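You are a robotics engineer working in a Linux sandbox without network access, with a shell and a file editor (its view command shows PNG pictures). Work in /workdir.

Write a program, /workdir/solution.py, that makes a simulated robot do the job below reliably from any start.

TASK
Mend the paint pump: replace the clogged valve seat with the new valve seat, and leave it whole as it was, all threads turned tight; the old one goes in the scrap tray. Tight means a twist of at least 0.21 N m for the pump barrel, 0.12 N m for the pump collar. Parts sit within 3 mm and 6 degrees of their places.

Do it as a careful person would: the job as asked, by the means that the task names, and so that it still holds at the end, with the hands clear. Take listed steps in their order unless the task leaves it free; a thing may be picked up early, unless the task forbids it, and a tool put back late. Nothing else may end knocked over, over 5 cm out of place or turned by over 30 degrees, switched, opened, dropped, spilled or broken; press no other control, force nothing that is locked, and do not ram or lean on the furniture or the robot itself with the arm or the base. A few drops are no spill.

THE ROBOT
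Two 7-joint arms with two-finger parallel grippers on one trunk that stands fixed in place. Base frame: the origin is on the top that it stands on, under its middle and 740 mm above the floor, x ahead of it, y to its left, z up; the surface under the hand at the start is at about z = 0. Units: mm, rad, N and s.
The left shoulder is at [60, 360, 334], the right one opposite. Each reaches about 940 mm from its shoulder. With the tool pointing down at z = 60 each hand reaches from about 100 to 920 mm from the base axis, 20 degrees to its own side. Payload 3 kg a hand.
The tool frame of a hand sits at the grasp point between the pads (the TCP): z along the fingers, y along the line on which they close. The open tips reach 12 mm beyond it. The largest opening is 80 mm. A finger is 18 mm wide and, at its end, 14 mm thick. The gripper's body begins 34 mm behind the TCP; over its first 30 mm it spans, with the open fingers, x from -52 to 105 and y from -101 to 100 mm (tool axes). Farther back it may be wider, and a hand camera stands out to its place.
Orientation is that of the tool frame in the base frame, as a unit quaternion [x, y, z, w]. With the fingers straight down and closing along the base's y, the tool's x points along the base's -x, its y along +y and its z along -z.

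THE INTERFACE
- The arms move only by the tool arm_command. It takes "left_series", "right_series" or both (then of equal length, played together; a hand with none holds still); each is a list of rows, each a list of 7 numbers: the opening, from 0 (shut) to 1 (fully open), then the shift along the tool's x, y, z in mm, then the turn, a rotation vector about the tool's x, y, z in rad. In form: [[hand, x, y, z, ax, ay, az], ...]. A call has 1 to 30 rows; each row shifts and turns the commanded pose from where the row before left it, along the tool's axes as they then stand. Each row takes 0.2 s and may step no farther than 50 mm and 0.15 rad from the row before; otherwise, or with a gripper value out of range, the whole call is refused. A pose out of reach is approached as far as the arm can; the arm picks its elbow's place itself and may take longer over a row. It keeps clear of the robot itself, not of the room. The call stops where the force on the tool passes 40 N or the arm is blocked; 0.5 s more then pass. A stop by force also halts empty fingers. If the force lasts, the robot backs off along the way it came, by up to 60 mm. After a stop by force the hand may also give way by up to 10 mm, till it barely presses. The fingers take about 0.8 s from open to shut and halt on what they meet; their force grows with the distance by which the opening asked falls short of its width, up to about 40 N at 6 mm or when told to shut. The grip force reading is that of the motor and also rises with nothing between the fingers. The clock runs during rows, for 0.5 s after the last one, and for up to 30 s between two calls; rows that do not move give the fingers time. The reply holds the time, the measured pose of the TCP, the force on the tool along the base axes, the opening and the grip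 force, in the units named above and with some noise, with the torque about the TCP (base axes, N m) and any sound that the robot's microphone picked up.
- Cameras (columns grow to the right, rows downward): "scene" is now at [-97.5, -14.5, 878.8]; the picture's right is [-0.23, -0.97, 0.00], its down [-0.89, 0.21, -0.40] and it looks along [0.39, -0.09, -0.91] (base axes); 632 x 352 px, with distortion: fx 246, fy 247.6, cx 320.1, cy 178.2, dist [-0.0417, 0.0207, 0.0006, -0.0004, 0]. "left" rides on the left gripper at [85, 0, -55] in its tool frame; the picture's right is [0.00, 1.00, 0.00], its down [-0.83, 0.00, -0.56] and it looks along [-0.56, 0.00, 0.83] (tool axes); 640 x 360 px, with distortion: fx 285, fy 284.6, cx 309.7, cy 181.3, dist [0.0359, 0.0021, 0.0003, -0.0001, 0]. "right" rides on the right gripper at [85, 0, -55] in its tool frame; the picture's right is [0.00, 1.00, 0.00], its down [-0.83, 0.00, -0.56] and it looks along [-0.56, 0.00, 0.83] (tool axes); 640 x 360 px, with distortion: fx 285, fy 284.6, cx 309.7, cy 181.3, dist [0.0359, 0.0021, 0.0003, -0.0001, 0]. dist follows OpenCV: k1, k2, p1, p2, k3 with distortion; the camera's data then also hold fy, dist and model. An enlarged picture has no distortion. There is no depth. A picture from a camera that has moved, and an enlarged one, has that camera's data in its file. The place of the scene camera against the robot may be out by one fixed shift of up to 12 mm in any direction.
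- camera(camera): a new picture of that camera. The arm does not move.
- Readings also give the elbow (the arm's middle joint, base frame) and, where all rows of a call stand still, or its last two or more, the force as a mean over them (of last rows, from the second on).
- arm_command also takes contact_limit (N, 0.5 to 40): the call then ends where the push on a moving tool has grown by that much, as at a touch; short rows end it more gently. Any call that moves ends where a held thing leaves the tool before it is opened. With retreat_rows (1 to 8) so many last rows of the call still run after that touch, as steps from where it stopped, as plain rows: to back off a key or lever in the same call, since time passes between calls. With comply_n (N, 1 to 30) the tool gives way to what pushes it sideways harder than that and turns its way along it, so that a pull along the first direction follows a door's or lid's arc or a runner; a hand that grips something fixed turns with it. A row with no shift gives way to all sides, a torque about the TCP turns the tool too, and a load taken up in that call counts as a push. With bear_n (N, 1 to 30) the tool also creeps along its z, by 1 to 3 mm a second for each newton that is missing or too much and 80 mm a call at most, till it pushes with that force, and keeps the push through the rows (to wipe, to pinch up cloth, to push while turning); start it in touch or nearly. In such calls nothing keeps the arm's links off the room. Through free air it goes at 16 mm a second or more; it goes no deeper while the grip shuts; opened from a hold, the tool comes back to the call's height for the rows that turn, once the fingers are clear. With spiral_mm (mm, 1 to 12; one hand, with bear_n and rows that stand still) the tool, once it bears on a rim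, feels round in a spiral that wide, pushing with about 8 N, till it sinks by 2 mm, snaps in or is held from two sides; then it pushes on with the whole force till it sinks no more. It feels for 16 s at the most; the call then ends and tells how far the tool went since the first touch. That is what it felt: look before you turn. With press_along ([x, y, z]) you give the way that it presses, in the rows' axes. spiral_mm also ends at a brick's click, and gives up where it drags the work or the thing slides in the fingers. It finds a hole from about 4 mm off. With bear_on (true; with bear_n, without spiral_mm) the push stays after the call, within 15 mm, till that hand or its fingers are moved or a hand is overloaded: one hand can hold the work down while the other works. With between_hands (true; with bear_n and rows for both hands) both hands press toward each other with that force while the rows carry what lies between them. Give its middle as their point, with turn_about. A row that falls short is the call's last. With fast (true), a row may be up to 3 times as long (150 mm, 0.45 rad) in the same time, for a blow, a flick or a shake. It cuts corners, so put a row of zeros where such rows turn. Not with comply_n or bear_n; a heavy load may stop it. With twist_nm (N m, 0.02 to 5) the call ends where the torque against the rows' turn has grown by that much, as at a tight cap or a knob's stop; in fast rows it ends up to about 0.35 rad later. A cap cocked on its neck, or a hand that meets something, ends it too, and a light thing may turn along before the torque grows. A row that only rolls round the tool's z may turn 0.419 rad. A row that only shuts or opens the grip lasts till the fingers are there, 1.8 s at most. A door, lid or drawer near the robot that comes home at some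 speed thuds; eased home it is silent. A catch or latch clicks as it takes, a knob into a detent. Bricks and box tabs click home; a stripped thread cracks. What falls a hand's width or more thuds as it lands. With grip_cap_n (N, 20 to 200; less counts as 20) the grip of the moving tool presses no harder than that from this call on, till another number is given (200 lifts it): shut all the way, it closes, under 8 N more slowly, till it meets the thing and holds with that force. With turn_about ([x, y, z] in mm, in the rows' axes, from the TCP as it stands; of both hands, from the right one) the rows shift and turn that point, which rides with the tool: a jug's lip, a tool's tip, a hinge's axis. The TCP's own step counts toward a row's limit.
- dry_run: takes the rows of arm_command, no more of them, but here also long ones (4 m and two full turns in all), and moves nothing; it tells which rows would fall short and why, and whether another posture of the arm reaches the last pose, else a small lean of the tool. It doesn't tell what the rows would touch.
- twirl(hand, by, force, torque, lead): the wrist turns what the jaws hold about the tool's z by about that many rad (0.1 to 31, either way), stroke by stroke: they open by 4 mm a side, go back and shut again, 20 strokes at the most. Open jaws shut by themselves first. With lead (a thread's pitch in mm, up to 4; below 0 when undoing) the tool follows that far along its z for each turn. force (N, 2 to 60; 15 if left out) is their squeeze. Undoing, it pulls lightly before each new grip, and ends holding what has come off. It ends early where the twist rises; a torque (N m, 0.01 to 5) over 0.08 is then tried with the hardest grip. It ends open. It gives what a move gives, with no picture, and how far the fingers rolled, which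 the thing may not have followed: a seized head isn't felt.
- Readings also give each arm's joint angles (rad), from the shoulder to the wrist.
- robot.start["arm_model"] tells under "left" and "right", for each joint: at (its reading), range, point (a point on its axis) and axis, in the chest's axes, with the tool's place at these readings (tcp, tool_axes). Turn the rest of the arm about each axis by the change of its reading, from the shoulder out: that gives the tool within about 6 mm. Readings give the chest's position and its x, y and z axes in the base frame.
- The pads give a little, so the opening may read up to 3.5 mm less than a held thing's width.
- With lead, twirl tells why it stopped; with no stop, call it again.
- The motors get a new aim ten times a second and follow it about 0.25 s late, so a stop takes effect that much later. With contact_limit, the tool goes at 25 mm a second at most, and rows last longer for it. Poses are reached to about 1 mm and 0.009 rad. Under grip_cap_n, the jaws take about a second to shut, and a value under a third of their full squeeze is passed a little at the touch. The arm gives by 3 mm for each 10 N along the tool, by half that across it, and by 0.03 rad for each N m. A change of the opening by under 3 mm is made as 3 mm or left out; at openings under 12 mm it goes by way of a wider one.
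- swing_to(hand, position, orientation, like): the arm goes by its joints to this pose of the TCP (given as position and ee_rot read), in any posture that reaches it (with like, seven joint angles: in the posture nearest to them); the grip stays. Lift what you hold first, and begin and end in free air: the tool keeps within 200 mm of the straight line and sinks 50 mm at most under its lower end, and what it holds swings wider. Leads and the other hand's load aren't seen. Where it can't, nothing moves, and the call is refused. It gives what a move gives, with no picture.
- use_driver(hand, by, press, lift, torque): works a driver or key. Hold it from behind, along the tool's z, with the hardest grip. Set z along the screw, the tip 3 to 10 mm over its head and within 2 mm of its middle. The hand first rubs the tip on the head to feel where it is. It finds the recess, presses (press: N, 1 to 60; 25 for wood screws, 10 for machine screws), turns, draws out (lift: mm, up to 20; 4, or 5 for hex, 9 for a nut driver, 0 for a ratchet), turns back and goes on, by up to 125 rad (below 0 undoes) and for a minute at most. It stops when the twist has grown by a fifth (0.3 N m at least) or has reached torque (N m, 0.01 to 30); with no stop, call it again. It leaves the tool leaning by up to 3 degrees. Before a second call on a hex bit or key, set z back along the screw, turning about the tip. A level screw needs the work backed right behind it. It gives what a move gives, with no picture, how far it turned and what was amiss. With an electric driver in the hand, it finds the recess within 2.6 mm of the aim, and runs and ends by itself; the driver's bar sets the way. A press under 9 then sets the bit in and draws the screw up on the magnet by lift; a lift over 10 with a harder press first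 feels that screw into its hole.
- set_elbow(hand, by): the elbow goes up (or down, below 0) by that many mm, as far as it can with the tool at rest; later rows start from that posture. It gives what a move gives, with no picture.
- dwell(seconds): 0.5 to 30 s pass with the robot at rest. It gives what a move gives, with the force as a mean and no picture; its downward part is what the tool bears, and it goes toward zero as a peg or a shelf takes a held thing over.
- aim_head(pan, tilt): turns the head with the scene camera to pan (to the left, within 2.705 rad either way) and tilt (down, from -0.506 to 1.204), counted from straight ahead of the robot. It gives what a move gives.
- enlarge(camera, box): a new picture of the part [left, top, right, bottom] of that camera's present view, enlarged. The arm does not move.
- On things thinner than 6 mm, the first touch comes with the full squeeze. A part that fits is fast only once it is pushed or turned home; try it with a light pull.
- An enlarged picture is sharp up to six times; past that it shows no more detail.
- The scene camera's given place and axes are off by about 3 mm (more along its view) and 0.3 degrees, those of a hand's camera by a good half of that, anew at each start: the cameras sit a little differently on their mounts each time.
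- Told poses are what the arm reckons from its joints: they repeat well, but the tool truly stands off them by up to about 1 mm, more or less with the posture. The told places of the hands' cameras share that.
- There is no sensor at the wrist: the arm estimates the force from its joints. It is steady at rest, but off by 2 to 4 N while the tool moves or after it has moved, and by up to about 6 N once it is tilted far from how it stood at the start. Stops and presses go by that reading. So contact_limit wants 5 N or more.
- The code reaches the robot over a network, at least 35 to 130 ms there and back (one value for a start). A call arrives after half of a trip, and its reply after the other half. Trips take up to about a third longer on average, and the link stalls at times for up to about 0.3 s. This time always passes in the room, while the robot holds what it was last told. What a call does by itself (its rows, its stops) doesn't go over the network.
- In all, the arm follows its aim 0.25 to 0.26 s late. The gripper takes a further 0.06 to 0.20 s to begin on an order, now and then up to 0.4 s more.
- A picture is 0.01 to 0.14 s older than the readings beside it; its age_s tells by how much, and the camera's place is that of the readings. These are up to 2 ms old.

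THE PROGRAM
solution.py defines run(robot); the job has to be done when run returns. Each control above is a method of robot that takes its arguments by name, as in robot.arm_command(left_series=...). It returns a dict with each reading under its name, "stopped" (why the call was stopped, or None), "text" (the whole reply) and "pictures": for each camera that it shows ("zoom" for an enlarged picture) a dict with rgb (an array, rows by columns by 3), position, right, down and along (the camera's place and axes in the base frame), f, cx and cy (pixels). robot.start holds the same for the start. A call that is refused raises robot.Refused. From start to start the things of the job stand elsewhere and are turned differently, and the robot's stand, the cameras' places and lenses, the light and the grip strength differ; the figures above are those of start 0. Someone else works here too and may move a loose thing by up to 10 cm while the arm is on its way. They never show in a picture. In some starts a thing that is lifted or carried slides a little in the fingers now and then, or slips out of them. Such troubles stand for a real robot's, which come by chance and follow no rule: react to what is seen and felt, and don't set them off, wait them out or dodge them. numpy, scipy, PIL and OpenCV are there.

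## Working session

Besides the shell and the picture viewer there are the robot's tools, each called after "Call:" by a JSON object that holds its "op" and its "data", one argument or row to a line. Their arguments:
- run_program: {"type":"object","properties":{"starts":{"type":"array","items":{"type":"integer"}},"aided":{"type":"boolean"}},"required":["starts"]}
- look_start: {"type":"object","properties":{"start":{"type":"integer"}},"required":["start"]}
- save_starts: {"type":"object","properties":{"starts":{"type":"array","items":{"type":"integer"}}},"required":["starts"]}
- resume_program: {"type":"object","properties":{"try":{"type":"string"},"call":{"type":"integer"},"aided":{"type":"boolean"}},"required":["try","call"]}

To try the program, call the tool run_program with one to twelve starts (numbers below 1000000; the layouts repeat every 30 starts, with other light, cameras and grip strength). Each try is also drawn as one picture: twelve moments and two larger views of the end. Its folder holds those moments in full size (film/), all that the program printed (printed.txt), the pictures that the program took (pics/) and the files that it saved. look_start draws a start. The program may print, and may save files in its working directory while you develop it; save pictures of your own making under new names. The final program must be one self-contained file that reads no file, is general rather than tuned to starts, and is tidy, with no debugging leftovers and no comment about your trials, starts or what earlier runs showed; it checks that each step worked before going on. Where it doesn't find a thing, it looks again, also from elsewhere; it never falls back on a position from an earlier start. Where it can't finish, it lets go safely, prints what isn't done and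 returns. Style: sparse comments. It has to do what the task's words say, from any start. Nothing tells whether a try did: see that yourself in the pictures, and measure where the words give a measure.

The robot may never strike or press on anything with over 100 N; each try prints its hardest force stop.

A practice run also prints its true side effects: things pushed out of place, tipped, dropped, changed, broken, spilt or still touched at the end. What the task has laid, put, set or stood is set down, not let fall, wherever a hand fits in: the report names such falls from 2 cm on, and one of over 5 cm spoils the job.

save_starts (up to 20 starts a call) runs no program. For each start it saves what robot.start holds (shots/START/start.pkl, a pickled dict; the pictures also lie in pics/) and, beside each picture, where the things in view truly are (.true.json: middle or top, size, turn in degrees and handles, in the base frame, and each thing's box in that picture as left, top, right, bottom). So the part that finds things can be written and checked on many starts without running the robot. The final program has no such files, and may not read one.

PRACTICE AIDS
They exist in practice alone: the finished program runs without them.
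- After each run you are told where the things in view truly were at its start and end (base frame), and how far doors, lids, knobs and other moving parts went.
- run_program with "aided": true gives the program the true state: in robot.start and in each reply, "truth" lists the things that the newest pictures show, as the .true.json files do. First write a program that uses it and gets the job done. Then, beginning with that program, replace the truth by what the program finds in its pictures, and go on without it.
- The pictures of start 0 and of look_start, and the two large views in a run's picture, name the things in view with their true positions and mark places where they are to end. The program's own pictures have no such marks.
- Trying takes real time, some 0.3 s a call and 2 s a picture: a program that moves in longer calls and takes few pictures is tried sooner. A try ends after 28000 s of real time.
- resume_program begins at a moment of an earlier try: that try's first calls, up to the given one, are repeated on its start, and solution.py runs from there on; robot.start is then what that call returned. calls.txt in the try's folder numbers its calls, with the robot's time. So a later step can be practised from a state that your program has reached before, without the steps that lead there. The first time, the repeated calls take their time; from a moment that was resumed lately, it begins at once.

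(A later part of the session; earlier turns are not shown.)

```bash
cd /workdir && cat dev/p6_world.py
```

```text
SIDES = np.arange(24) * TAU / 24


class Part:
    """A part of the pump, with its foot at `level` when fitted.

    It is held by the stretch `band` of its height, where it is `width` wide. It can rest at the `tilts`,
    and shows its `colour` on the stretch `mark`.
    """

    def __init__(self, name, solid, level, band, width, tilts, colour=None, mark=None):
        self.name, self.solid, self.level, self.band, self.width = name, solid, level, band, width
        self.tilts, self.colour, self.mark = np.radians(tilts), colour, mark or (0, solid.height)
        self.body, self.fitted, self.last_seen = None, True, np.zeros(3)

    def forget(self):
        if self.body:
            self.last_seen = self.body.foot
        self.body, self.fitted = None, False


class Workplace:
    """Where things are, and the ways to find that out."""

    def __init__(self, robot):
        self.robot = robot
        self.arms = [Arm(robot, name) for name in ('left', 'right')]
        self.scene = Camera(robot, 'scene')
        self.tub, self.tray, self.leaflet, self.bare = None, None, [], None
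        self.painted, self.yaw, self.nozzle, self.first_nozzle = None, 0.0, None, None
        self.old = Part('old seat', SEAT, 136, (12.3, 19), 18, (0, 58, 90, 112, 180), BROWN)
        self.new = Part('new seat', SEAT, 136, (12.3, 19), 18, (0, 58, 90, 112, 180), YELLOW)
        self.poppet = Part('poppet', POPPET, 150, (7.3, 16), 15, (0, 90, 180))
        self.cage = Part('cage', CAGE, 147, (13.8, 25.5), 25, (0, 90, 180), BLUE)
        self.spring = Part('spring', SPRING, 174, (12, 29), 20, (0, 90))
        self.barrel = Part('barrel', BARREL, BOSS, (56, 78), 38, (0, 90), TEAL, (104, 132))
        self.head = Part('head', HEAD, 256, (5, 23), 36, (0,))
        self.parts = [self.barrel, self.head, self.old, self.new, self.cage, self.spring, self.poppet]
        self.new.fitted = False

    def home(self, part):
        return Body(part.solid, self.tub.at(part.level))

    def fit_in(self, *parts):
        for part in parts:
            part.body, part.fitted = self.home(part), True

    def set_tub(self, foot):
        before, self.tub = self.tub, Body(TUB, foot)
        for part in self.parts:
            if part.fitted:
                self.fit_in(part)
            elif part.body and part.body.foot[2] > LID - 5:
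                part.body = part.body.moved(foot - before.foot)

    def set_loose_barrel(self, body):
        self.barrel.body, self.head.body = body, Body(HEAD, body.at(SUNK), body.axes)

    def ground(self, point):
        """The point of the lid, the tray or the table under a point."""
        if norm((point - self.tub.foot)[:2]) < 79:
            return at_height(point, LID)
        return at_height(point, TRAY_FLOOR * self.in_tray(at_height(point, 10)))

    def in_tray(self, point):
        return bool(self.tray) and tray_slab(*self.tray).gap(point) < -2

    def spout(self):
        if self.head.body and self.head.body.upright() and self.nozzle is not None:
            return [Slab([(0, 60), (-5, 5), (6, 24)], self.head.body.foot, turn(UP * self.nozzle))]
        return []

    def things(self, *but):
        things = [Body(BASE, arm.base) for arm in self.arms] + STAND + self.leaflet
        things += [part.body for part in self.parts if part.body and part not in but]
        if self.tub:
            things += [self.tub, Body(POT, self.tub.foot)]
        if self.tray:
            things += [tray_slab(*self.tray, (x, y, (0, 28))) for x, y in (
                ((-65, 65), (47, 50)), ((-65, 65), (-50, -47)), ((62, 65), (-50, 50)), ((-65, -62), (-50, 50)))]
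        return things if self.head in but else things + self.spout()

    def obstacles(self, arm, *but):
        """What is in an arm's way while the other one rests."""
        return self.things(*but) + BOUNDS + [a.at_rest for a in self.arms if a is not arm]

    def withdraw(self, *arms):
        for arm in arms:
            others = [a.links(a.joints, True) for a in self.arms if a is not arm]
            if norm(arm.p - arm.rest[:3]) > 20 and not arm.travel(arm.rest, self.things() + BOUNDS + others):
                raise Failed(f'the {arm.name} arm finds no way back')

    def reach(self, arm, pose):
        """Go to a pose if there is a clear way."""
        self.withdraw(*(a for a in self.arms if a is not arm))
        return arm.travel(pose, self.obstacles(arm))

    def travel(self, arm, pose):
        if not self.reach(arm, pose):
            raise Failed(f'the {arm.name} arm finds no clear way')

    def look(self, arm, point, radius):
        """A picture by an arm's camera, or by the scene camera if there is no arm."""
        view = arm.look(point, radius) if arm else self.scene.enlarge(point, radius)
        view.blockers += self.things()
        return view

    def overview(self):
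        return self.look(None, np.array([330.0, 0, 0]), 480)

    def vantage(self, point, distances, *but):
        """Bring a hand camera to where it has a free view of a point; gives that arm, or None."""
        things, target, options = self.things(*but), point + disc(12, 6), []
        for arm, distance, side, tilt in product(self.arms, distances, SIDES[::2], (0, 0.3)):
            axes, lens = tool_down(side, tilt), arm.camera.frame
            eye = point - axes @ lens.axes[:, 2] * distance
            pose = pose_at(eye - axes @ lens.eye, side, tilt)
            hidden = np.any([thing.hides(target, eye) for thing in things], 0).mean()
            effort = norm(pose[:3] - arm.p) / 200 + abs(wrap(side - arm.pose[3])) / 2
            options.append((30 * hidden + distance / 25 + 8 * tilt + effort, arm, pose))
        for _, arm, pose in sorted(options, key=lambda o: o[0]):
            if arm.room([pose], arm.hull(80), self.obstacles(arm)) > 25 and self.reach(arm, pose):
                return arm
        return None

    def inspect(self, point, radius, *but):
        return self.look(self.vantage(point, np.array([150, 220, 320]) + radius, *but), point, radius)

    def survey(self):
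        """Find the pump, and measure the cameras against it."""
        whole = TUB.carrying(BARREL, BOSS).carrying(HEAD, self.head.level)
        close = self.spot_tub(whole)
        seen = self.tub.foot
        views = [view for arm in self.arms for view in self.calibrate(arm, whole)]
        shift = self.scene.mount + np.r_[(self.tub.foot - seen) @ close.told_axes, 0, 0, 0]
        self.scene.mount = shift + fit(lambda x: [(close.remount(shift + x), Body(whole, self.tub.foot))],
                                       [4, 4, 8, 0.003, 0.003, 0.003], (3, 2, 1.5, 1, 1))
        self.scene.set_white([close.remount(self.scene.mount)], self.tub)
        self.nozzle = self.first_nozzle = nozzle_heading(views, self.head.body)
        LOG('scene mount', self.scene.mount, 'nozzle', self.nozzle)  # debug
        if self.nozzle is None:
            raise Failed('the nozzle is not in sight')
        for view in views:
            view.blockers += self.things()
        self.painted = sum(lid_paint(view, self.tub) for view in views) > 0
        self.new.last_seen = self.tub.foot

    def spot_tub(self, solid):
        """Find the tub with the scene camera; gives a close picture of it."""
        self.withdraw(*self.arms)
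        for pan, tilt in ((0, 1.1), (0.5, 1.0), (-0.5, 1.0), (0, 0.8)):
            self.robot.aim_head(pan=pan, tilt=tilt)
            self.scene.take_frame()
            LOG.tag = 'wide'  # debug
            foot = find_tub(self.overview())
            if foot is not None:
                close = self.scene.enlarge(foot + UP * 170, 120)
                self.set_tub(place(close, Body(solid, foot), 20)[0].foot)
                return close
        raise Failed('the tub is not in sight')

    def calibrate(self, arm, whole):
        """Fit the camera's seat on its mount to pictures of the pump from all round."""
        middle = bearing(self.tub.foot - arm.base) - np.sign(arm.lines[0][2]) * arm.limits[6].mean()
        views = []
        for turned, back, height, tilt in ((-2.3, 0, 325, 0), (-0.8, -40, 370, 0), (0.8, 0, 325, 0.5), (2.3, 0, 325, 0)):
            side = middle + turned
            if self.reach(arm, pose_at(self.tub.at(height) + back * toward(side), side, tilt)):
                LOG.tag = 'cal'  # debug
                views.append(arm.look(self.tub.at(200), 85))
        if len(views) < 2:
            raise Failed(f'the {arm.name} hand cannot look at the pump')
        pump = Body(whole, np.mean([place(view, Body(whole, self.tub.foot), 25)[0].foot for view in views], 0))
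        x = fit(lambda x: [(view.remount(x[:6]), pump.moved([*x[6:], 0])) for view in views],
                [2, 2, 3, 0.004, 0.004, 0.004, 3, 3], (4, 3, 2, 1.2, 0.8, 0.5, 0.5))
        pump = pump.moved([*x[6:], 0])
        LOG('cal', arm.name, x[:3], 1000 * x[3:6], pump.foot, np.array([v.remount(x[:6]).match(pump)[0] for v in views]))  # debug
        if min(view.remount(x[:6]).match(pump)[0] for view in views) < 0.35:
            raise Failed('the pump does not look as it should')
        arm.camera.mount = x[:6]
        self.set_tub(pump.foot)
        arm.camera.set_white(views, self.tub)
        arm.centre_fingers()
        return views

    def find_furniture(self):
        self.withdraw(*self.arms)
        self.tray, self.leaflet = None, []
        LOG.tag = 'wide'  # debug
        self.bare = self.overview()
        leaflet = find_leaflet(self.bare)
        self.leaflet = leaflet_slabs(*leaflet) if leaflet else []
        self.tray = next(filter(None, (find_tray(view) for _, view in self.lookouts(self.tub.foot, False))), None)
        LOG('leaflet', leaflet, 'tray', self.tray)  # debug
        if self.tray is None:
            raise Failed('the scrap tray is not in sight')

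    def sight_tub(self, view, radius=5):
        tub, score = place(view, self.tub, radius)
        LOG('   tub', tub.foot[:2], round(score, 2), LOG.truth('paint tub'))  # debug
        if score < 0.4:
            raise Failed('the tub is not where it was')
        self.set_tub(tub.foot)

    def sight_yaw(self, view):
        """How far the tub has turned since it was last seen."""
        yaw = lid_turn(self.painted, lid_paint(view, self.tub))
        if yaw is None:
            raise Failed('the paint on the lid is not in sight')
        change, self.yaw = wrap(yaw - self.yaw), yaw
        return change

    def sight_nozzle(self):
        """How far the head is turned from the way it pointed on the tub."""
        self.nozzle = None
        LOG.tag = 'nozzle'  # debug
        arm = self.vantage(self.tub.at(240), (230, 270), *self.parts)
        view = self.look(arm, self.tub.at(215), 95)
        self.sight_tub(view, 8)
        head, score = on_axis(view, self.head.body, np.arange(-3, 3.1, 0.5), 1.0)
        self.nozzle = nozzle_heading([view], head)
        if self.nozzle is None or score < 0.35:
            raise Failed('the head is not as it should be')
        view.blockers += self.spout()
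        self.sight_yaw(view)
        LOG('   nozzle', np.degrees([self.nozzle, self.yaw, self.first_nozzle]), head.foot - self.tub.foot, round(score, 2), LOG.truth('pump head'))  # debug
        return wrap(self.nozzle - self.yaw - self.first_nozzle)

    def likeness(self, view, part, body):
        score = view.match(body)[0]
        if part.colour:
            across = disc(0.7 * part.solid.radius, 2) @ body.axes.T
            inner = np.vstack([body.at(h) + across for h in np.linspace(*part.mark, 5)])
            score *= np.clip(view.sample(view.mask(part.colour), inner).mean() / 0.45, 0, 1)
        return score

    def identify(self, view, part, point, radius):
        """The part's best resting pose with its mark near a point of the ground, and its score."""
        step, pivot, tries = np.clip(radius / 10, 1, 2.5), np.mean(part.mark), []
        shifts = disc(radius, step)
        for tilt in part.tilts:
            for heading in np.arange(0, TAU, min(0.26, 9 / part.solid.height)) if np.sin(tilt) > 0.1 else [0.0]:
                scores = view.match(resting(part.solid, pivot, point, tilt, heading), shifts, step)
                tries.append((scores.max(), tilt, heading, point + shifts[scores.argmax()]))
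        tries.sort(key=lambda t: -t[0])
        found = []
        for k, (_, tilt, heading, spot) in enumerate(tries):
            if k < 6 or np.sin(tilt) < 0.1:
                def posed(x):
                    return resting(part.solid, pivot, spot + [*x[:2], 0], tilt, heading + x[2])

                body = posed(fit(lambda x: [(view, posed(x))], [1.5, 1.5, 0.15], (1.5 * step, step, 0.7, 0.45, 0.35)))
                found.append((body, self.likeness(view, part, body)))
        LOG('   identify', part.name, point, [(round(np.degrees(lean(b.axes))), round(s, 2)) for b, s in sorted(found, key=lambda t: -t[1])[:4]])  # debug
        return max(found, key=lambda t: t[1])

    def lookouts(self, near, close=True):
        """Pictures from one place after another, each with the arm that took it."""
        self.withdraw(*self.arms)
        if close:
            yield None, self.look(None, self.ground(near), 170)
        yield None, self.overview()
        for point in at_height(near, 0) + np.vstack([ring(6) * 150, ring(8) * 340]):
            if 60 < point[0] < 700:
                arm = self.vantage(self.ground(point), (400, 480))
                yield arm, self.look(arm, self.ground(point), 400)

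    def patches(self, view, part):
        """Points of the ground where the picture has a patch that might be the part."""
        mask = view.mask(part.colour) if part.colour else view.contrast(60 * view.scale(self.tub.foot))
        _, _, stats, centres = cv2.connectedComponentsWithStats(mask.astype(np.uint8))
        for area, pixel in zip(stats[1:, 4], centres[1:]):
            for level, height in product((LID, 0), (115, 20) if part is self.barrel else (10,)):
                point = view.on_level(pixel, level + height)
                ground, size = self.ground(point), area / view.scale(point) ** 2 / part.solid.radius ** 2
                if (0.4 < size < 16 and abs(ground[2] - level) < 9 and -100 < point[0] < 760 and abs(point[1]) < 650
                        and view.sees(point + disc(6, 3)).mean() > 0.6):
                    yield ground

    def search(self, part):
        near, size = part.last_seen, 20 + part.solid.height
        for arm, view in self.lookouts(near):
            found = []
            for point in sorted(self.patches(view, part), key=lambda p: norm((p - near)[:2]))[:8]:
                LOG.tag = 'search ' + part.name  # debug
                found.append(self.identify(self.look(arm, point + UP * size / 4, size), part, point, size / 3.5))
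                if found[-1][1] > 0.6:
                    break
            for body, score in sorted(found, key=lambda t: -t[1])[:2]:
                if score > 0.3:
                    part.body, point = body, self.ground(body.at(np.mean(part.mark)))
                    LOG.tag = 'inspect ' + part.name  # debug
                    view = self.inspect(body.middle(), 0.8 * size, part)
                    body, score = self.identify(view, part, point, 10)
                    part.body = body if score > 0.42 else None
                    LOG('found', part.name, body.middle(), round(np.degrees(lean(body.axes))), round(score, 2), LOG.part(part))  # debug
                    if part.body:
                        return view
        raise Failed(f'the {part.name} is not to be found')

    def sight_parked(self, view):
        body, score = place(view, self.barrel.body, 12)
        LOG('   parked', body.foot, round(score, 2), LOG.truth('pump barrel', 'pump head'))  # debug
        if score < 0.35:
            self.barrel.forget()
            self.head.forget()
            raise Failed('the barrel is not where it was')
        self.set_loose_barrel(body)
        if body.upright():
            self.nozzle = nozzle_heading([view], self.head.body) or self.nozzle
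            LOG('   nozzle', self.nozzle and np.degrees(self.nozzle))  # debug

    def sight_stack(self, view, parts):
        """Look, from the top down, whether these parts are in their places on the tub's neck."""
        covered = False
        for part in reversed(parts):
            view.blockers = [b for b in view.blockers if getattr(b, 'solid', None) is not part.solid]
            if not covered:
                body, _ = on_axis(view, self.home(part), np.arange(0, 16, 0.5), 0.8)
                score, sunk = self.likeness(view, part, body), norm(body.foot - self.home(part).foot) < 3
                LOG('   stack', part.name, body.foot - self.home(part).foot, np.degrees(lean(body.axes)).round(), round(score, 2), LOG.part(part))  # debug
                part.body, part.fitted = Body(part.solid, body.foot), sunk
                if score < 0.45:
                    part.forget()
                else:
                    view.blockers.append(part.body)
                covered = part.fitted and part is not self.spring

    def take_stock(self):
        """Look afresh at what is on the tub's neck."""
        self.withdraw(*self.arms)
        if self.barrel.body is None or self.barrel.fitted:
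            view = self.scene.enlarge(self.tub.at(190), 90)
            _, score = on_axis(view, self.home(self.barrel), np.arange(0, 12, 0.5), 1.0)
            LOG('   barrel on the tub', score)  # debug
            if score > 0.4:
                self.fit_in(self.barrel, self.head)
                self.sight_nozzle()
            else:
                self.barrel.forget()
                self.head.forget()
                self.nozzle = None
                self.sight_parked(self.search(self.barrel))
        if not self.barrel.fitted:
            LOG.tag = 'stock'  # debug
            view = self.inspect(self.tub.at(165), 55, *(p for p in self.parts if p.fitted))
            self.sight_tub(view, 8)
            seat = self.old if self.old.fitted or self.old.body is None else self.new
            stack = [p for p in (seat, self.poppet, self.cage, self.spring) if p.fitted or p.body is None]
            self.sight_stack(view, stack)

    def find_lost(self):
        for part in self.parts:
            if part is self.spring and part.body is None and self.cage.body.upright():
                LOG.tag = 'spring on cage'  # debug
                body = Body(SPRING, self.cage.body.at(part.level - self.cage.level))
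                body, score = place(self.inspect(body.middle(), 40, self.cage), body, 2.5)
                part.body = body if score > 0.45 else None
                LOG('   spring on the cage', score)  # debug
            if part.body is None:
                self.search(part)

    def lid_spots(self):
        others = [p.body.middle() for p in self.parts if p.body and not p.fitted]
        gaps = [(min([90, *(norm(s - o) for o in others)]), s) for s in self.tub.at(LID) + 54 * ring(8)]
        return [(0.05 * gap, spot) for gap, spot in gaps if gap > 45]

    def bare_spots(self, margin):
        """Patches of table with nothing near them, the handiest first."""
        spots = grid((140, 640, 30), (-420, 481, 30), (0.0, 1))
        spots = spots[np.min([thing.gap(spots + UP * 15) for thing in self.things()], 0) > margin]
        wanted = np.array([self.tray[0], *(p.body.foot for p in self.parts[2:] if p.body and p.body.foot[2] < 60)])
        crowding = np.maximum(260 - np.linalg.norm(spots[:, None] - wanted, axis=2).min(1), 0)
        colour = np.median(self.bare.sample(self.bare.rgb, disc(200, 15) + self.tub.foot), 0)
        for spot in spots[np.argsort(np.linalg.norm(spots - self.tub.foot, axis=1) + 2 * crowding)]:
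            patch = spot + disc(50, 10)
            tone = np.log((self.bare.sample(self.bare.rgb, patch) + 5) / (colour + 5))
            if np.mean((np.ptp(tone, axis=1) < 0.12) & (np.abs(tone[:, 1]) < 0.3) & self.bare.sees(patch + UP)) > 0.9:
                yield spot

    def table_spots(self):
        return [(0.0, spot) for spot in islice(self.bare_spots(130), 0, 16, 4)]
```

```bash
cd /workdir && sed -n 1,360p dev/p7_job.py
```

```text
SIDEWAYS = np.radians(65)
UNDER_COLLAR, ON_COLLAR = 67.0, 90.0


def in_hand(body, p, axes):
    return Body(body.solid, (body.foot - p) @ axes, axes.T @ body.axes)


def in_room(held, p, axes):
    return Body(held.solid, p + axes @ held.foot, axes @ held.axes)


def upright_tilt(held):
    """The tool's tilt at which a held body stands upright."""
    return float(np.arctan2(held.axes[0, 2], -held.axes[2, 2]))


def carry_pose(held, point, side, tilt=None):
    """The pose in which a held body rests on a point; upright unless the tool's tilt is given."""
    tilt = upright_tilt(held) if tilt is None else tilt
    body = in_room(held, np.zeros(3), tool_down(side, tilt))
    return pose_at(point - (body.foot if body.upright() else at_height(body.middle(), body.skin()[:, 2].min())),
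                   side, tilt)


def top_grip(body, band, floor, side, tilt, ground):
    """The pose with most of the band on the pads, the fingers above the ground and the body's height `floor`."""
    axes = tool_down(side, tilt)
    places = body.at(np.mean(band)) - grid((-9, 9.1, 0.5), (0, 1), (0, 12, 0.25)) @ axes.T
    tips = places[:, None] + np.array([(9, 0, 12), (-9, 0, 12), (10, 0, -34), (-10, 0, -34)]) @ axes.T
    free = (tips[..., 2] > ground + 1.5).all(1) & ((tips - body.foot) @ body.axes[:, 2] > floor).all(1)
    held = (np.array([body.at(h) for h in np.linspace(*band, 9)]) - places[:, None]) @ axes
    inside = np.minimum(np.maximum(9 - np.abs(held[..., 0]), 0), np.maximum(12 - held[..., 2], 0)).mean(1)
    inside = free * (inside - 0.01 * np.abs(held[:, 4, 0]))
    return pose_at(places[inside.argmax()], side, tilt) if inside.max() > 1.6 else None


def side_grip(point, side, back=0.0, tilt=SIDEWAYS):
    """The pose that takes the barrel at a point of its axis, or stands `back` from there."""
    return backed(pose_at(point + back * toward(side), side, tilt), 3)


class Hands(Workplace):
    """Picking up, carrying and setting down."""

    def __init__(self, robot):
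        super().__init__(robot)
        self.hand, self.held, self.carried = None, None, []

    def load(self):
        return in_room(self.held, self.hand.p, self.hand.axes)

    def riders(self, part):
        spring, cage = self.spring.body, self.cage.body
        on_cage = spring and cage and cage.upright() and norm(spring.foot - cage.at(27)) < 5
        return [self.spring] if part is self.cage and on_cage else []

    @staticmethod
    def clearance(arm, width, poses, obstacles):
        """Room for the hand; the finger tips may come closer to things than the rest of it."""
        hull = arm.hull(width + 14)
        tips = hull[:, 2] > -14
        points = hull[tips] @ tool_down(*poses[-1][3:]).T + poses[-1][:3]
        if min(o.gap(points).min() for o in obstacles) < 0.3:
            return -1.0
        return min(arm.room(poses, hull[~tips], obstacles) - 4, 12)

    def puts(self, arm, held, width, tilt, spots, obstacles):
        """Ways to bring a held body to one of the spots (a merit and a point), with the tool at a tilt."""
        for (merit, point), side in product(spots, SIDES):
            pose = carry_pose(held, point, side, tilt)
            room = self.clearance(arm, width, [backed(pose, 45), shifted(pose, UP * 45), pose], obstacles)
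            if room > 0:
                yield room + merit - abs(wrap(side - arm.pose[3])), point, side

    def grips(self, part, tilt, rest):
        """Grips with the tool at a tilt: the pose, the part's width there, and the tilt that leaves it at `rest`."""
        body, change = part.body, lean(part.body.axes) - rest
        heading, ground = bearing(body.axes[:, 2]), self.ground(body.middle())[2]
        band, floor = part.band, part.band[0]
        if not body.upright():
            band, floor = np.array([0.3, 0.7]) * part.solid.height, 1.5 if rest < 0.4 else -np.inf
        if np.sin(lean(body.axes)) < 0.1:
            ways = product(SIDES, (1, -1) if change > 0.1 else (0,))
        elif change > 0.1:
            ways = ((heading + np.pi, 1), (heading, -1))
        else:
            ways = product(heading + SIDES[::6], (0,))
        for side, sense in ways:
            pose = top_grip(body, band, floor, side, tilt, ground)
            if pose is not None:
                width = part.width if body.upright() else np.ptp(body.skin() @ toward(side + np.pi / 2))
                yield pose, width, tilt + sense * change

    def grasps(self, part, spots, rest):
        """The ways to take a part that also let it be put on one of the spots, the best first."""
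        riders, options = self.riders(part), []
        others = [thing for thing in self.things(part, *riders) if thing is not self.tub]
        height = part.solid.height + 22 * len(riders) + 22
        for tilt in (0.0,) if riders else (0, 0.15, -0.15, 0.3, -0.3, 0.45, -0.45, -0.53, 0.6, 0.72, 0.82):
            if sum(o[0] > 10 - 12 * abs(tilt) for o in options) > 1:
                break
            for arm in self.arms:
                obstacles, can_put = self.obstacles(arm, part, *riders), {}
                for pose, width, last_tilt in self.grips(part, tilt, rest):
                    hover = shifted(pose, UP * height) if part.fitted else backed(pose, height)
                    room = self.clearance(arm, width, [hover, pose], obstacles)
                    if room > 0 and last_tilt not in can_put:
                        held = in_hand(part.body, pose[:3], tool_down(*pose[3:]))
                        can_put[last_tilt] = any(self.puts(arm, held, width, last_tilt, spots, obstacles))
                    if room > 0 and can_put[last_tilt]:
                        eye = hover[:3] + tool_down(*hover[3:]) @ arm.camera.frame.eye
                        hidden = np.any([thing.hides(part.body.skin(), eye) for thing in others], 0).mean()
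                        turning = abs(wrap(pose[3] - arm.pose[3])) if norm(arm.p - arm.rest[:3]) > 20 else 3
                        merit = room - 12 * abs(tilt) - turning - 12 * hidden * (not part.fitted)
                        options.append((merit, arm, pose, hover, width, last_tilt))
        return [o[1:] for o in sorted(options, key=lambda o: -o[0])]

    def take(self, part, spots, rest=0.0):
        """Pick a part up; gives the tool's tilt for setting it down, or None if it cannot be reached."""
        for arm, pose, hover, width, last_tilt in self.grasps(part, spots, rest)[:8]:
            if self.reach(arm, hover):
                break
        else:
            return None
        LOG('PLAN', part.name[:3], arm.name[0], np.degrees([*pose[3:], last_tilt]).round())  # debug
        arm.open(width + 14)
        LOG.tag = 'take ' + part.name  # debug
        parts, planned = [part, *self.riders(part)], part.body.foot
        view = self.look(arm, part.body.at(8), 42)
        if part.fitted:
            self.sight_tub(view)
        score = self.follow(view, parts, 2 if part.fitted else 12)
        LOG('take', part.name, part.body.middle(), round(score, 2), LOG.part(part))  # debug
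        if score > 0.35 and norm(part.body.foot - planned) < 6:
            pose, hover = (shifted(p, part.body.foot - planned) for p in (pose, hover))
            arm.go(hover, hover + 0.8 * (pose - hover), step=15)
            arm.go(pose, step=4)
            arm.settle(pose)
            if abs(arm.shut() - width) < 3:
                LOG.tag = 'gripped ' + part.name; before = part.body.foot  # debug
                self.follow(self.look(arm, part.body.at(10), 30), parts, 2.5)
                LOG('   gripped', (part.body.foot - before) @ arm.axes, arm.width)  # debug
                self.lift(arm, parts, (hover - pose)[:3])
                return last_tilt
        for p in parts:
            p.forget()
        raise Failed(f'the {part.name} is not where it was')

    @staticmethod
    def follow(view, parts, radius):
        """Correct the place of a part, and of what rides on it; gives how well it matches."""
        body, score = place(view, parts[0].body, radius)
        shift = body.foot - parts[0].body.foot
        for part in parts if score > 0.35 else ():
            part.body = part.body.moved(shift)
        return score

    def lift(self, arm, parts, way):
        self.hand, self.held, self.carried = arm, in_hand(parts[0].body, arm.p, arm.axes), parts
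        arm.load = np.vstack([in_hand(p.body, arm.p, arm.axes).skin() for p in parts])
        arm.held_width = arm.width
        for part in parts:
            part.forget()
        if arm.nudge(12 * unit(way)) or arm.nudge(way - 12 * unit(way), 12):
            raise Failed(f'the {parts[0].name} does not lift')

    def sight_held(self, view):
        """Find whether the part has slid or swung in the fingers."""
        arm, part, known = self.hand, self.carried[0], self.load()
        view.blockers += [Body(p.solid, known.at(p.level - part.level), known.axes) for p in self.carried[1:]]
        across, ahead, waist = arm.axes[:, 1], np.cross(arm.axes[:, 1], UP), np.mean(part.band)
        shifts = grid((-1.5, 1.6, 0.5), (-np.ptp(part.band) - 2, 1, 0.5)) @ [ahead, UP]
        tries = []
        for tilt in np.arange(-0.3, 0.31, 0.06):
            body = known.moved([0, 0, 0], across * tilt, waist)
            scores = view.match(body, shifts, 0.4) - 0.03 * np.abs(shifts @ ahead) - 0.2 * abs(tilt)
            tries.append((scores.max(), body.moved(shifts[scores.argmax()])))
        found = [(view.match(known)[0] + 0.12, known)]
        for bonus, first in ((0.05, known), (0, max(tries, key=lambda t: t[0])[1])):
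            def posed(x):
                return first.moved(x[:3] @ [ahead, UP, across], across * x[3], waist)

            body = posed(fit(lambda x: [(view, posed(x))], [0.2, 1.5, 0.2, 0.03], (1.0, 0.7, 0.5, 0.35, 0.3)))
            found.append((view.match(body)[0] + bonus, body))
        body = max(found, key=lambda t: t[0])[1]
        LOG('   held', part.name, (body.foot - known.foot) @ np.c_[ahead, across, UP], 'tilt', round(np.degrees(upright_tilt(in_hand(body, arm.p, arm.axes)) - upright_tilt(self.held)), 1), np.array([f[0] for f in found]))  # debug
        self.held = in_hand(body, arm.p, arm.axes)
        view.blockers.append(body)

    def carry(self, spots, height, tilt):
        """Bring what is held over the best of the spots; gives that point, and the side and tilt for the tool."""
        arm = self.hand
        options = self.puts(arm, self.held, arm.width, tilt, spots, self.obstacles(arm))
        for _, point, side in sorted(options, key=lambda o: -o[0])[:8]:
            if self.reach(arm, carry_pose(self.held, point + UP * height, side, tilt)):
                if lean(self.load().axes) < 0.1 and abs(tilt) < 0.85:
                    LOG.tag = 'carried ' + self.carried[0].name  # debug
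                    self.sight_held(self.look(arm, self.load().at(8), 34))
                    tilt = upright_tilt(self.held)
                return point, side, tilt
        raise Failed(f'there is no room to set the {self.carried[0].name} down')

    def lower(self, level, past, force):
        """Go straight down to a touch, `past` the level at most; gives how far above it the load ends."""
        def above():
            return self.load().skin()[:, 2].min() - level

        for _ in range(4):
            before = above()
            touched = self.hand.nudge(-UP * (before + past), 1.5, contact_limit=force)
            if not touched or above() < 1.8 or before - above() < 1.5:
                break
        return above()

    def release(self, body, way):
        arm, part = self.hand, self.carried[0]
        for p in self.carried:
            p.body = Body(p.solid, body.at(p.level - part.level), body.axes)
        self.hand = None
        arm.open(arm.width + 14.5)
        arm.nudge(way * (part.solid.height + 22 * len(self.carried)), 10)

    def touch_down(self, point, side, tilt):
        """Lower what is held on to a point under it; gives its pose there."""
        self.hand.go(carry_pose(self.held, point + UP * 15, side, tilt), step=8)
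        above = self.lower(point[2], 28, 5)
        LOG('set down', self.carried[0].name, round(above, 1))  # debug
        if not -26 < above < 13:
            raise Failed(f'the {self.carried[0].name} does not meet the ground where it should')
        body = self.load().moved(-UP * above)
        return Body(body.solid, at_height(body.foot, point[2])) if body.upright() else body

    def land(self, *way):
        self.release(self.touch_down(*way), -self.hand.axes[:, 2])

    def set_down(self, part, spots, rest=0.0):
        """Move a part to one of the spots; False if it cannot be reached."""
        tilt = self.take(part, spots, rest)
        if tilt is not None:
            self.land(*self.carry(spots, 40, tilt))
        return tilt is not None

    def stand_up(self, part):
        """Put a fallen part on its foot; where one grip will not do, turn it part of the way or move it first."""
        for _ in range(5):
            slant = lean(part.body.axes)
            if part.body.upright():
                return
            aims = [(rest, self.lid_spots() + self.table_spots()) for rest in (0.0, 0.15)]
            aims += [(t + 0.25, self.table_spots()) for t in part.tilts[1:] if t < slant - 0.5]
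            if not any(self.set_down(part, spots, rest) for rest, spots in aims + [(slant, self.table_spots())]):
                break
            part.forget()
            self.search(part)
        raise Failed(f'the {part.name} cannot be stood up')

    def set_aside(self, part):
        if not self.set_down(part, self.lid_spots()) and not self.set_down(part, self.table_spots()):
            raise Failed(f'the {part.name} cannot be reached')

    def fetch(self, part, point, height):
        """Bring a part over a point, by way of the lid if no hand can do that in one go."""
        spots = [(0.0, point)]
        tilt = self.take(part, spots, lean(part.body.axes))
        if tilt is None:
            self.stand_up(part)
            self.set_aside(part)
            tilt = self.take(part, spots)
        if tilt is None:
            raise Failed(f'the {part.name} cannot be brought to its place')
        return self.carry(spots, height, tilt)

    def scrap(self, part):
        point, side, tilt = self.fetch(part, at_height(self.tray[0], TRAY_FLOOR), 40)
        LOG.tag = 'tray'  # debug
        arm = self.hand
        view, floor = self.look(arm, point, 60), point + disc(40, 4)
        view.blockers.append(self.load())
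        red = view.sample(view.mask(RED), floor)[view.sees(floor)]
        LOG('   tray', len(red), red.mean())  # debug
        if red.sum() < 0.8 * len(red):
            raise Failed('the scrap tray is not where it was')
        self.land(point, side, tilt)
        LOG.tag = 'scrapped'  # debug
        score = self.follow(self.look(arm, part.body.middle(), 40), [part], 8)
        LOG('   scrapped', score, LOG.part(part))  # debug
        if score < 0.35:
            part.forget()
            raise Failed(f'the {part.name} did not stay where it was put')

    def insert(self, part):
        self.stand_up(part)
        entry = max([NECK] + [p.level + p.solid.height for p in self.parts if p.fitted])
        _, side, _ = self.fetch(part, self.tub.at(part.level), entry - part.level + 28)
        arm, parts = self.hand, self.carried
        for aside in (0, 0, 1, -1, 1j, -1j, 2, -2):
            arm.go(carry_pose(self.held, self.tub.at(entry + 4), side), step=8)
            LOG.tag = 'over ' + part.name  # debug
            view = self.look(arm, self.tub.at((entry + 150) / 2), 42)
            self.sight_held(view)
            self.sight_tub(view)
            aim = self.tub.at(entry + 2) + 0.8 * turn(UP * side) @ [aside.real, aside.imag, 0]
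            arm.settle(carry_pose(self.held, aim, side), 0.35, self.held.foot)
            above = self.lower(part.level, 3, 7)
            LOG('insert', part.name, round(above, 1), self.load().foot - self.tub.foot)  # debug
            if above < 2.5:
                break
            arm.nudge(UP * (entry + 8 - part.level - above), 3)
        else:
            raise Failed(f'the {part.name} does not go into its place')
        self.release(self.home(part), UP)
        self.fit_in(*parts)
        LOG.tag = 'after ' + part.name  # debug
        view = self.look(arm, parts[-1].body.at(3), 48)
        self.sight_tub(view)
        self.sight_stack(view, parts)
        if not all(p.fitted for p in parts):
            raise Failed(f'the {part.name} does not sit right')


class Job(Hands):
    """The work on the barrel, and the order of it all."""

    def __init__(self, robot):
        super().__init__(robot)
        self.wrench, self.last, self.span = None, 0.0, 0.0
        self.rise, self.tight, self.cap = 0.0, False, None

    def plan_strokes(self):
        """Choose the arm, and the widest arc round the pump that its hand can sweep."""
        options, point, step = [], self.tub.at(BOSS + UNDER_COLLAR), np.radians(10)
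        for arm, last in product(self.arms, np.arange(36) * TAU / 36):
            hull = arm.hull(58)
            obstacles = self.obstacles(arm, self.barrel, self.head, *(p for p in self.parts if p.fitted))
            ways = [side_grip(point + UP * up, last, back) for up, back in ((90, 0), (90, 75), (0, 75), (0, 0))]
            if arm.room(ways, hull, obstacles, 0.2) < 14:
                continue
            joints, count = arm.solve(ways[-1]), 0
            while count < 15:
                pose = side_grip(point, last - step * (count + 1))
                joints = arm.solve(pose, joints, 0.25)
                if joints is None or arm.gap(pose, joints, hull, obstacles) < 14:
                    break
                count += 1
            under_nozzle = abs(wrap(last - self.first_nozzle)) < 1.5
            merit = count / (1 + 2 * under_nozzle) - 0.002 * norm(point + 200 * toward(last) - arm.base)
            options.append((merit, arm, last, step * count))
        self.wrench, self.last, self.span = max(options, key=lambda o: o[0], default=[0] * 4)[1:]
        if self.span < 0.5:
            raise Failed('there is no room to turn the barrel')
        LOG('PLAN strokes', self.wrench.name[0], np.degrees([self.last, self.span]).round())  # debug

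    def at_barrel(self, height, back=0.0):
        return side_grip(self.tub.at(BOSS + height), self.last, back)

    def orbit(self, pose, angle, pitch=0.0):
        """Poses that swing the given one round the pump's axis."""
        spoke = pose[:3] - self.tub.foot
```

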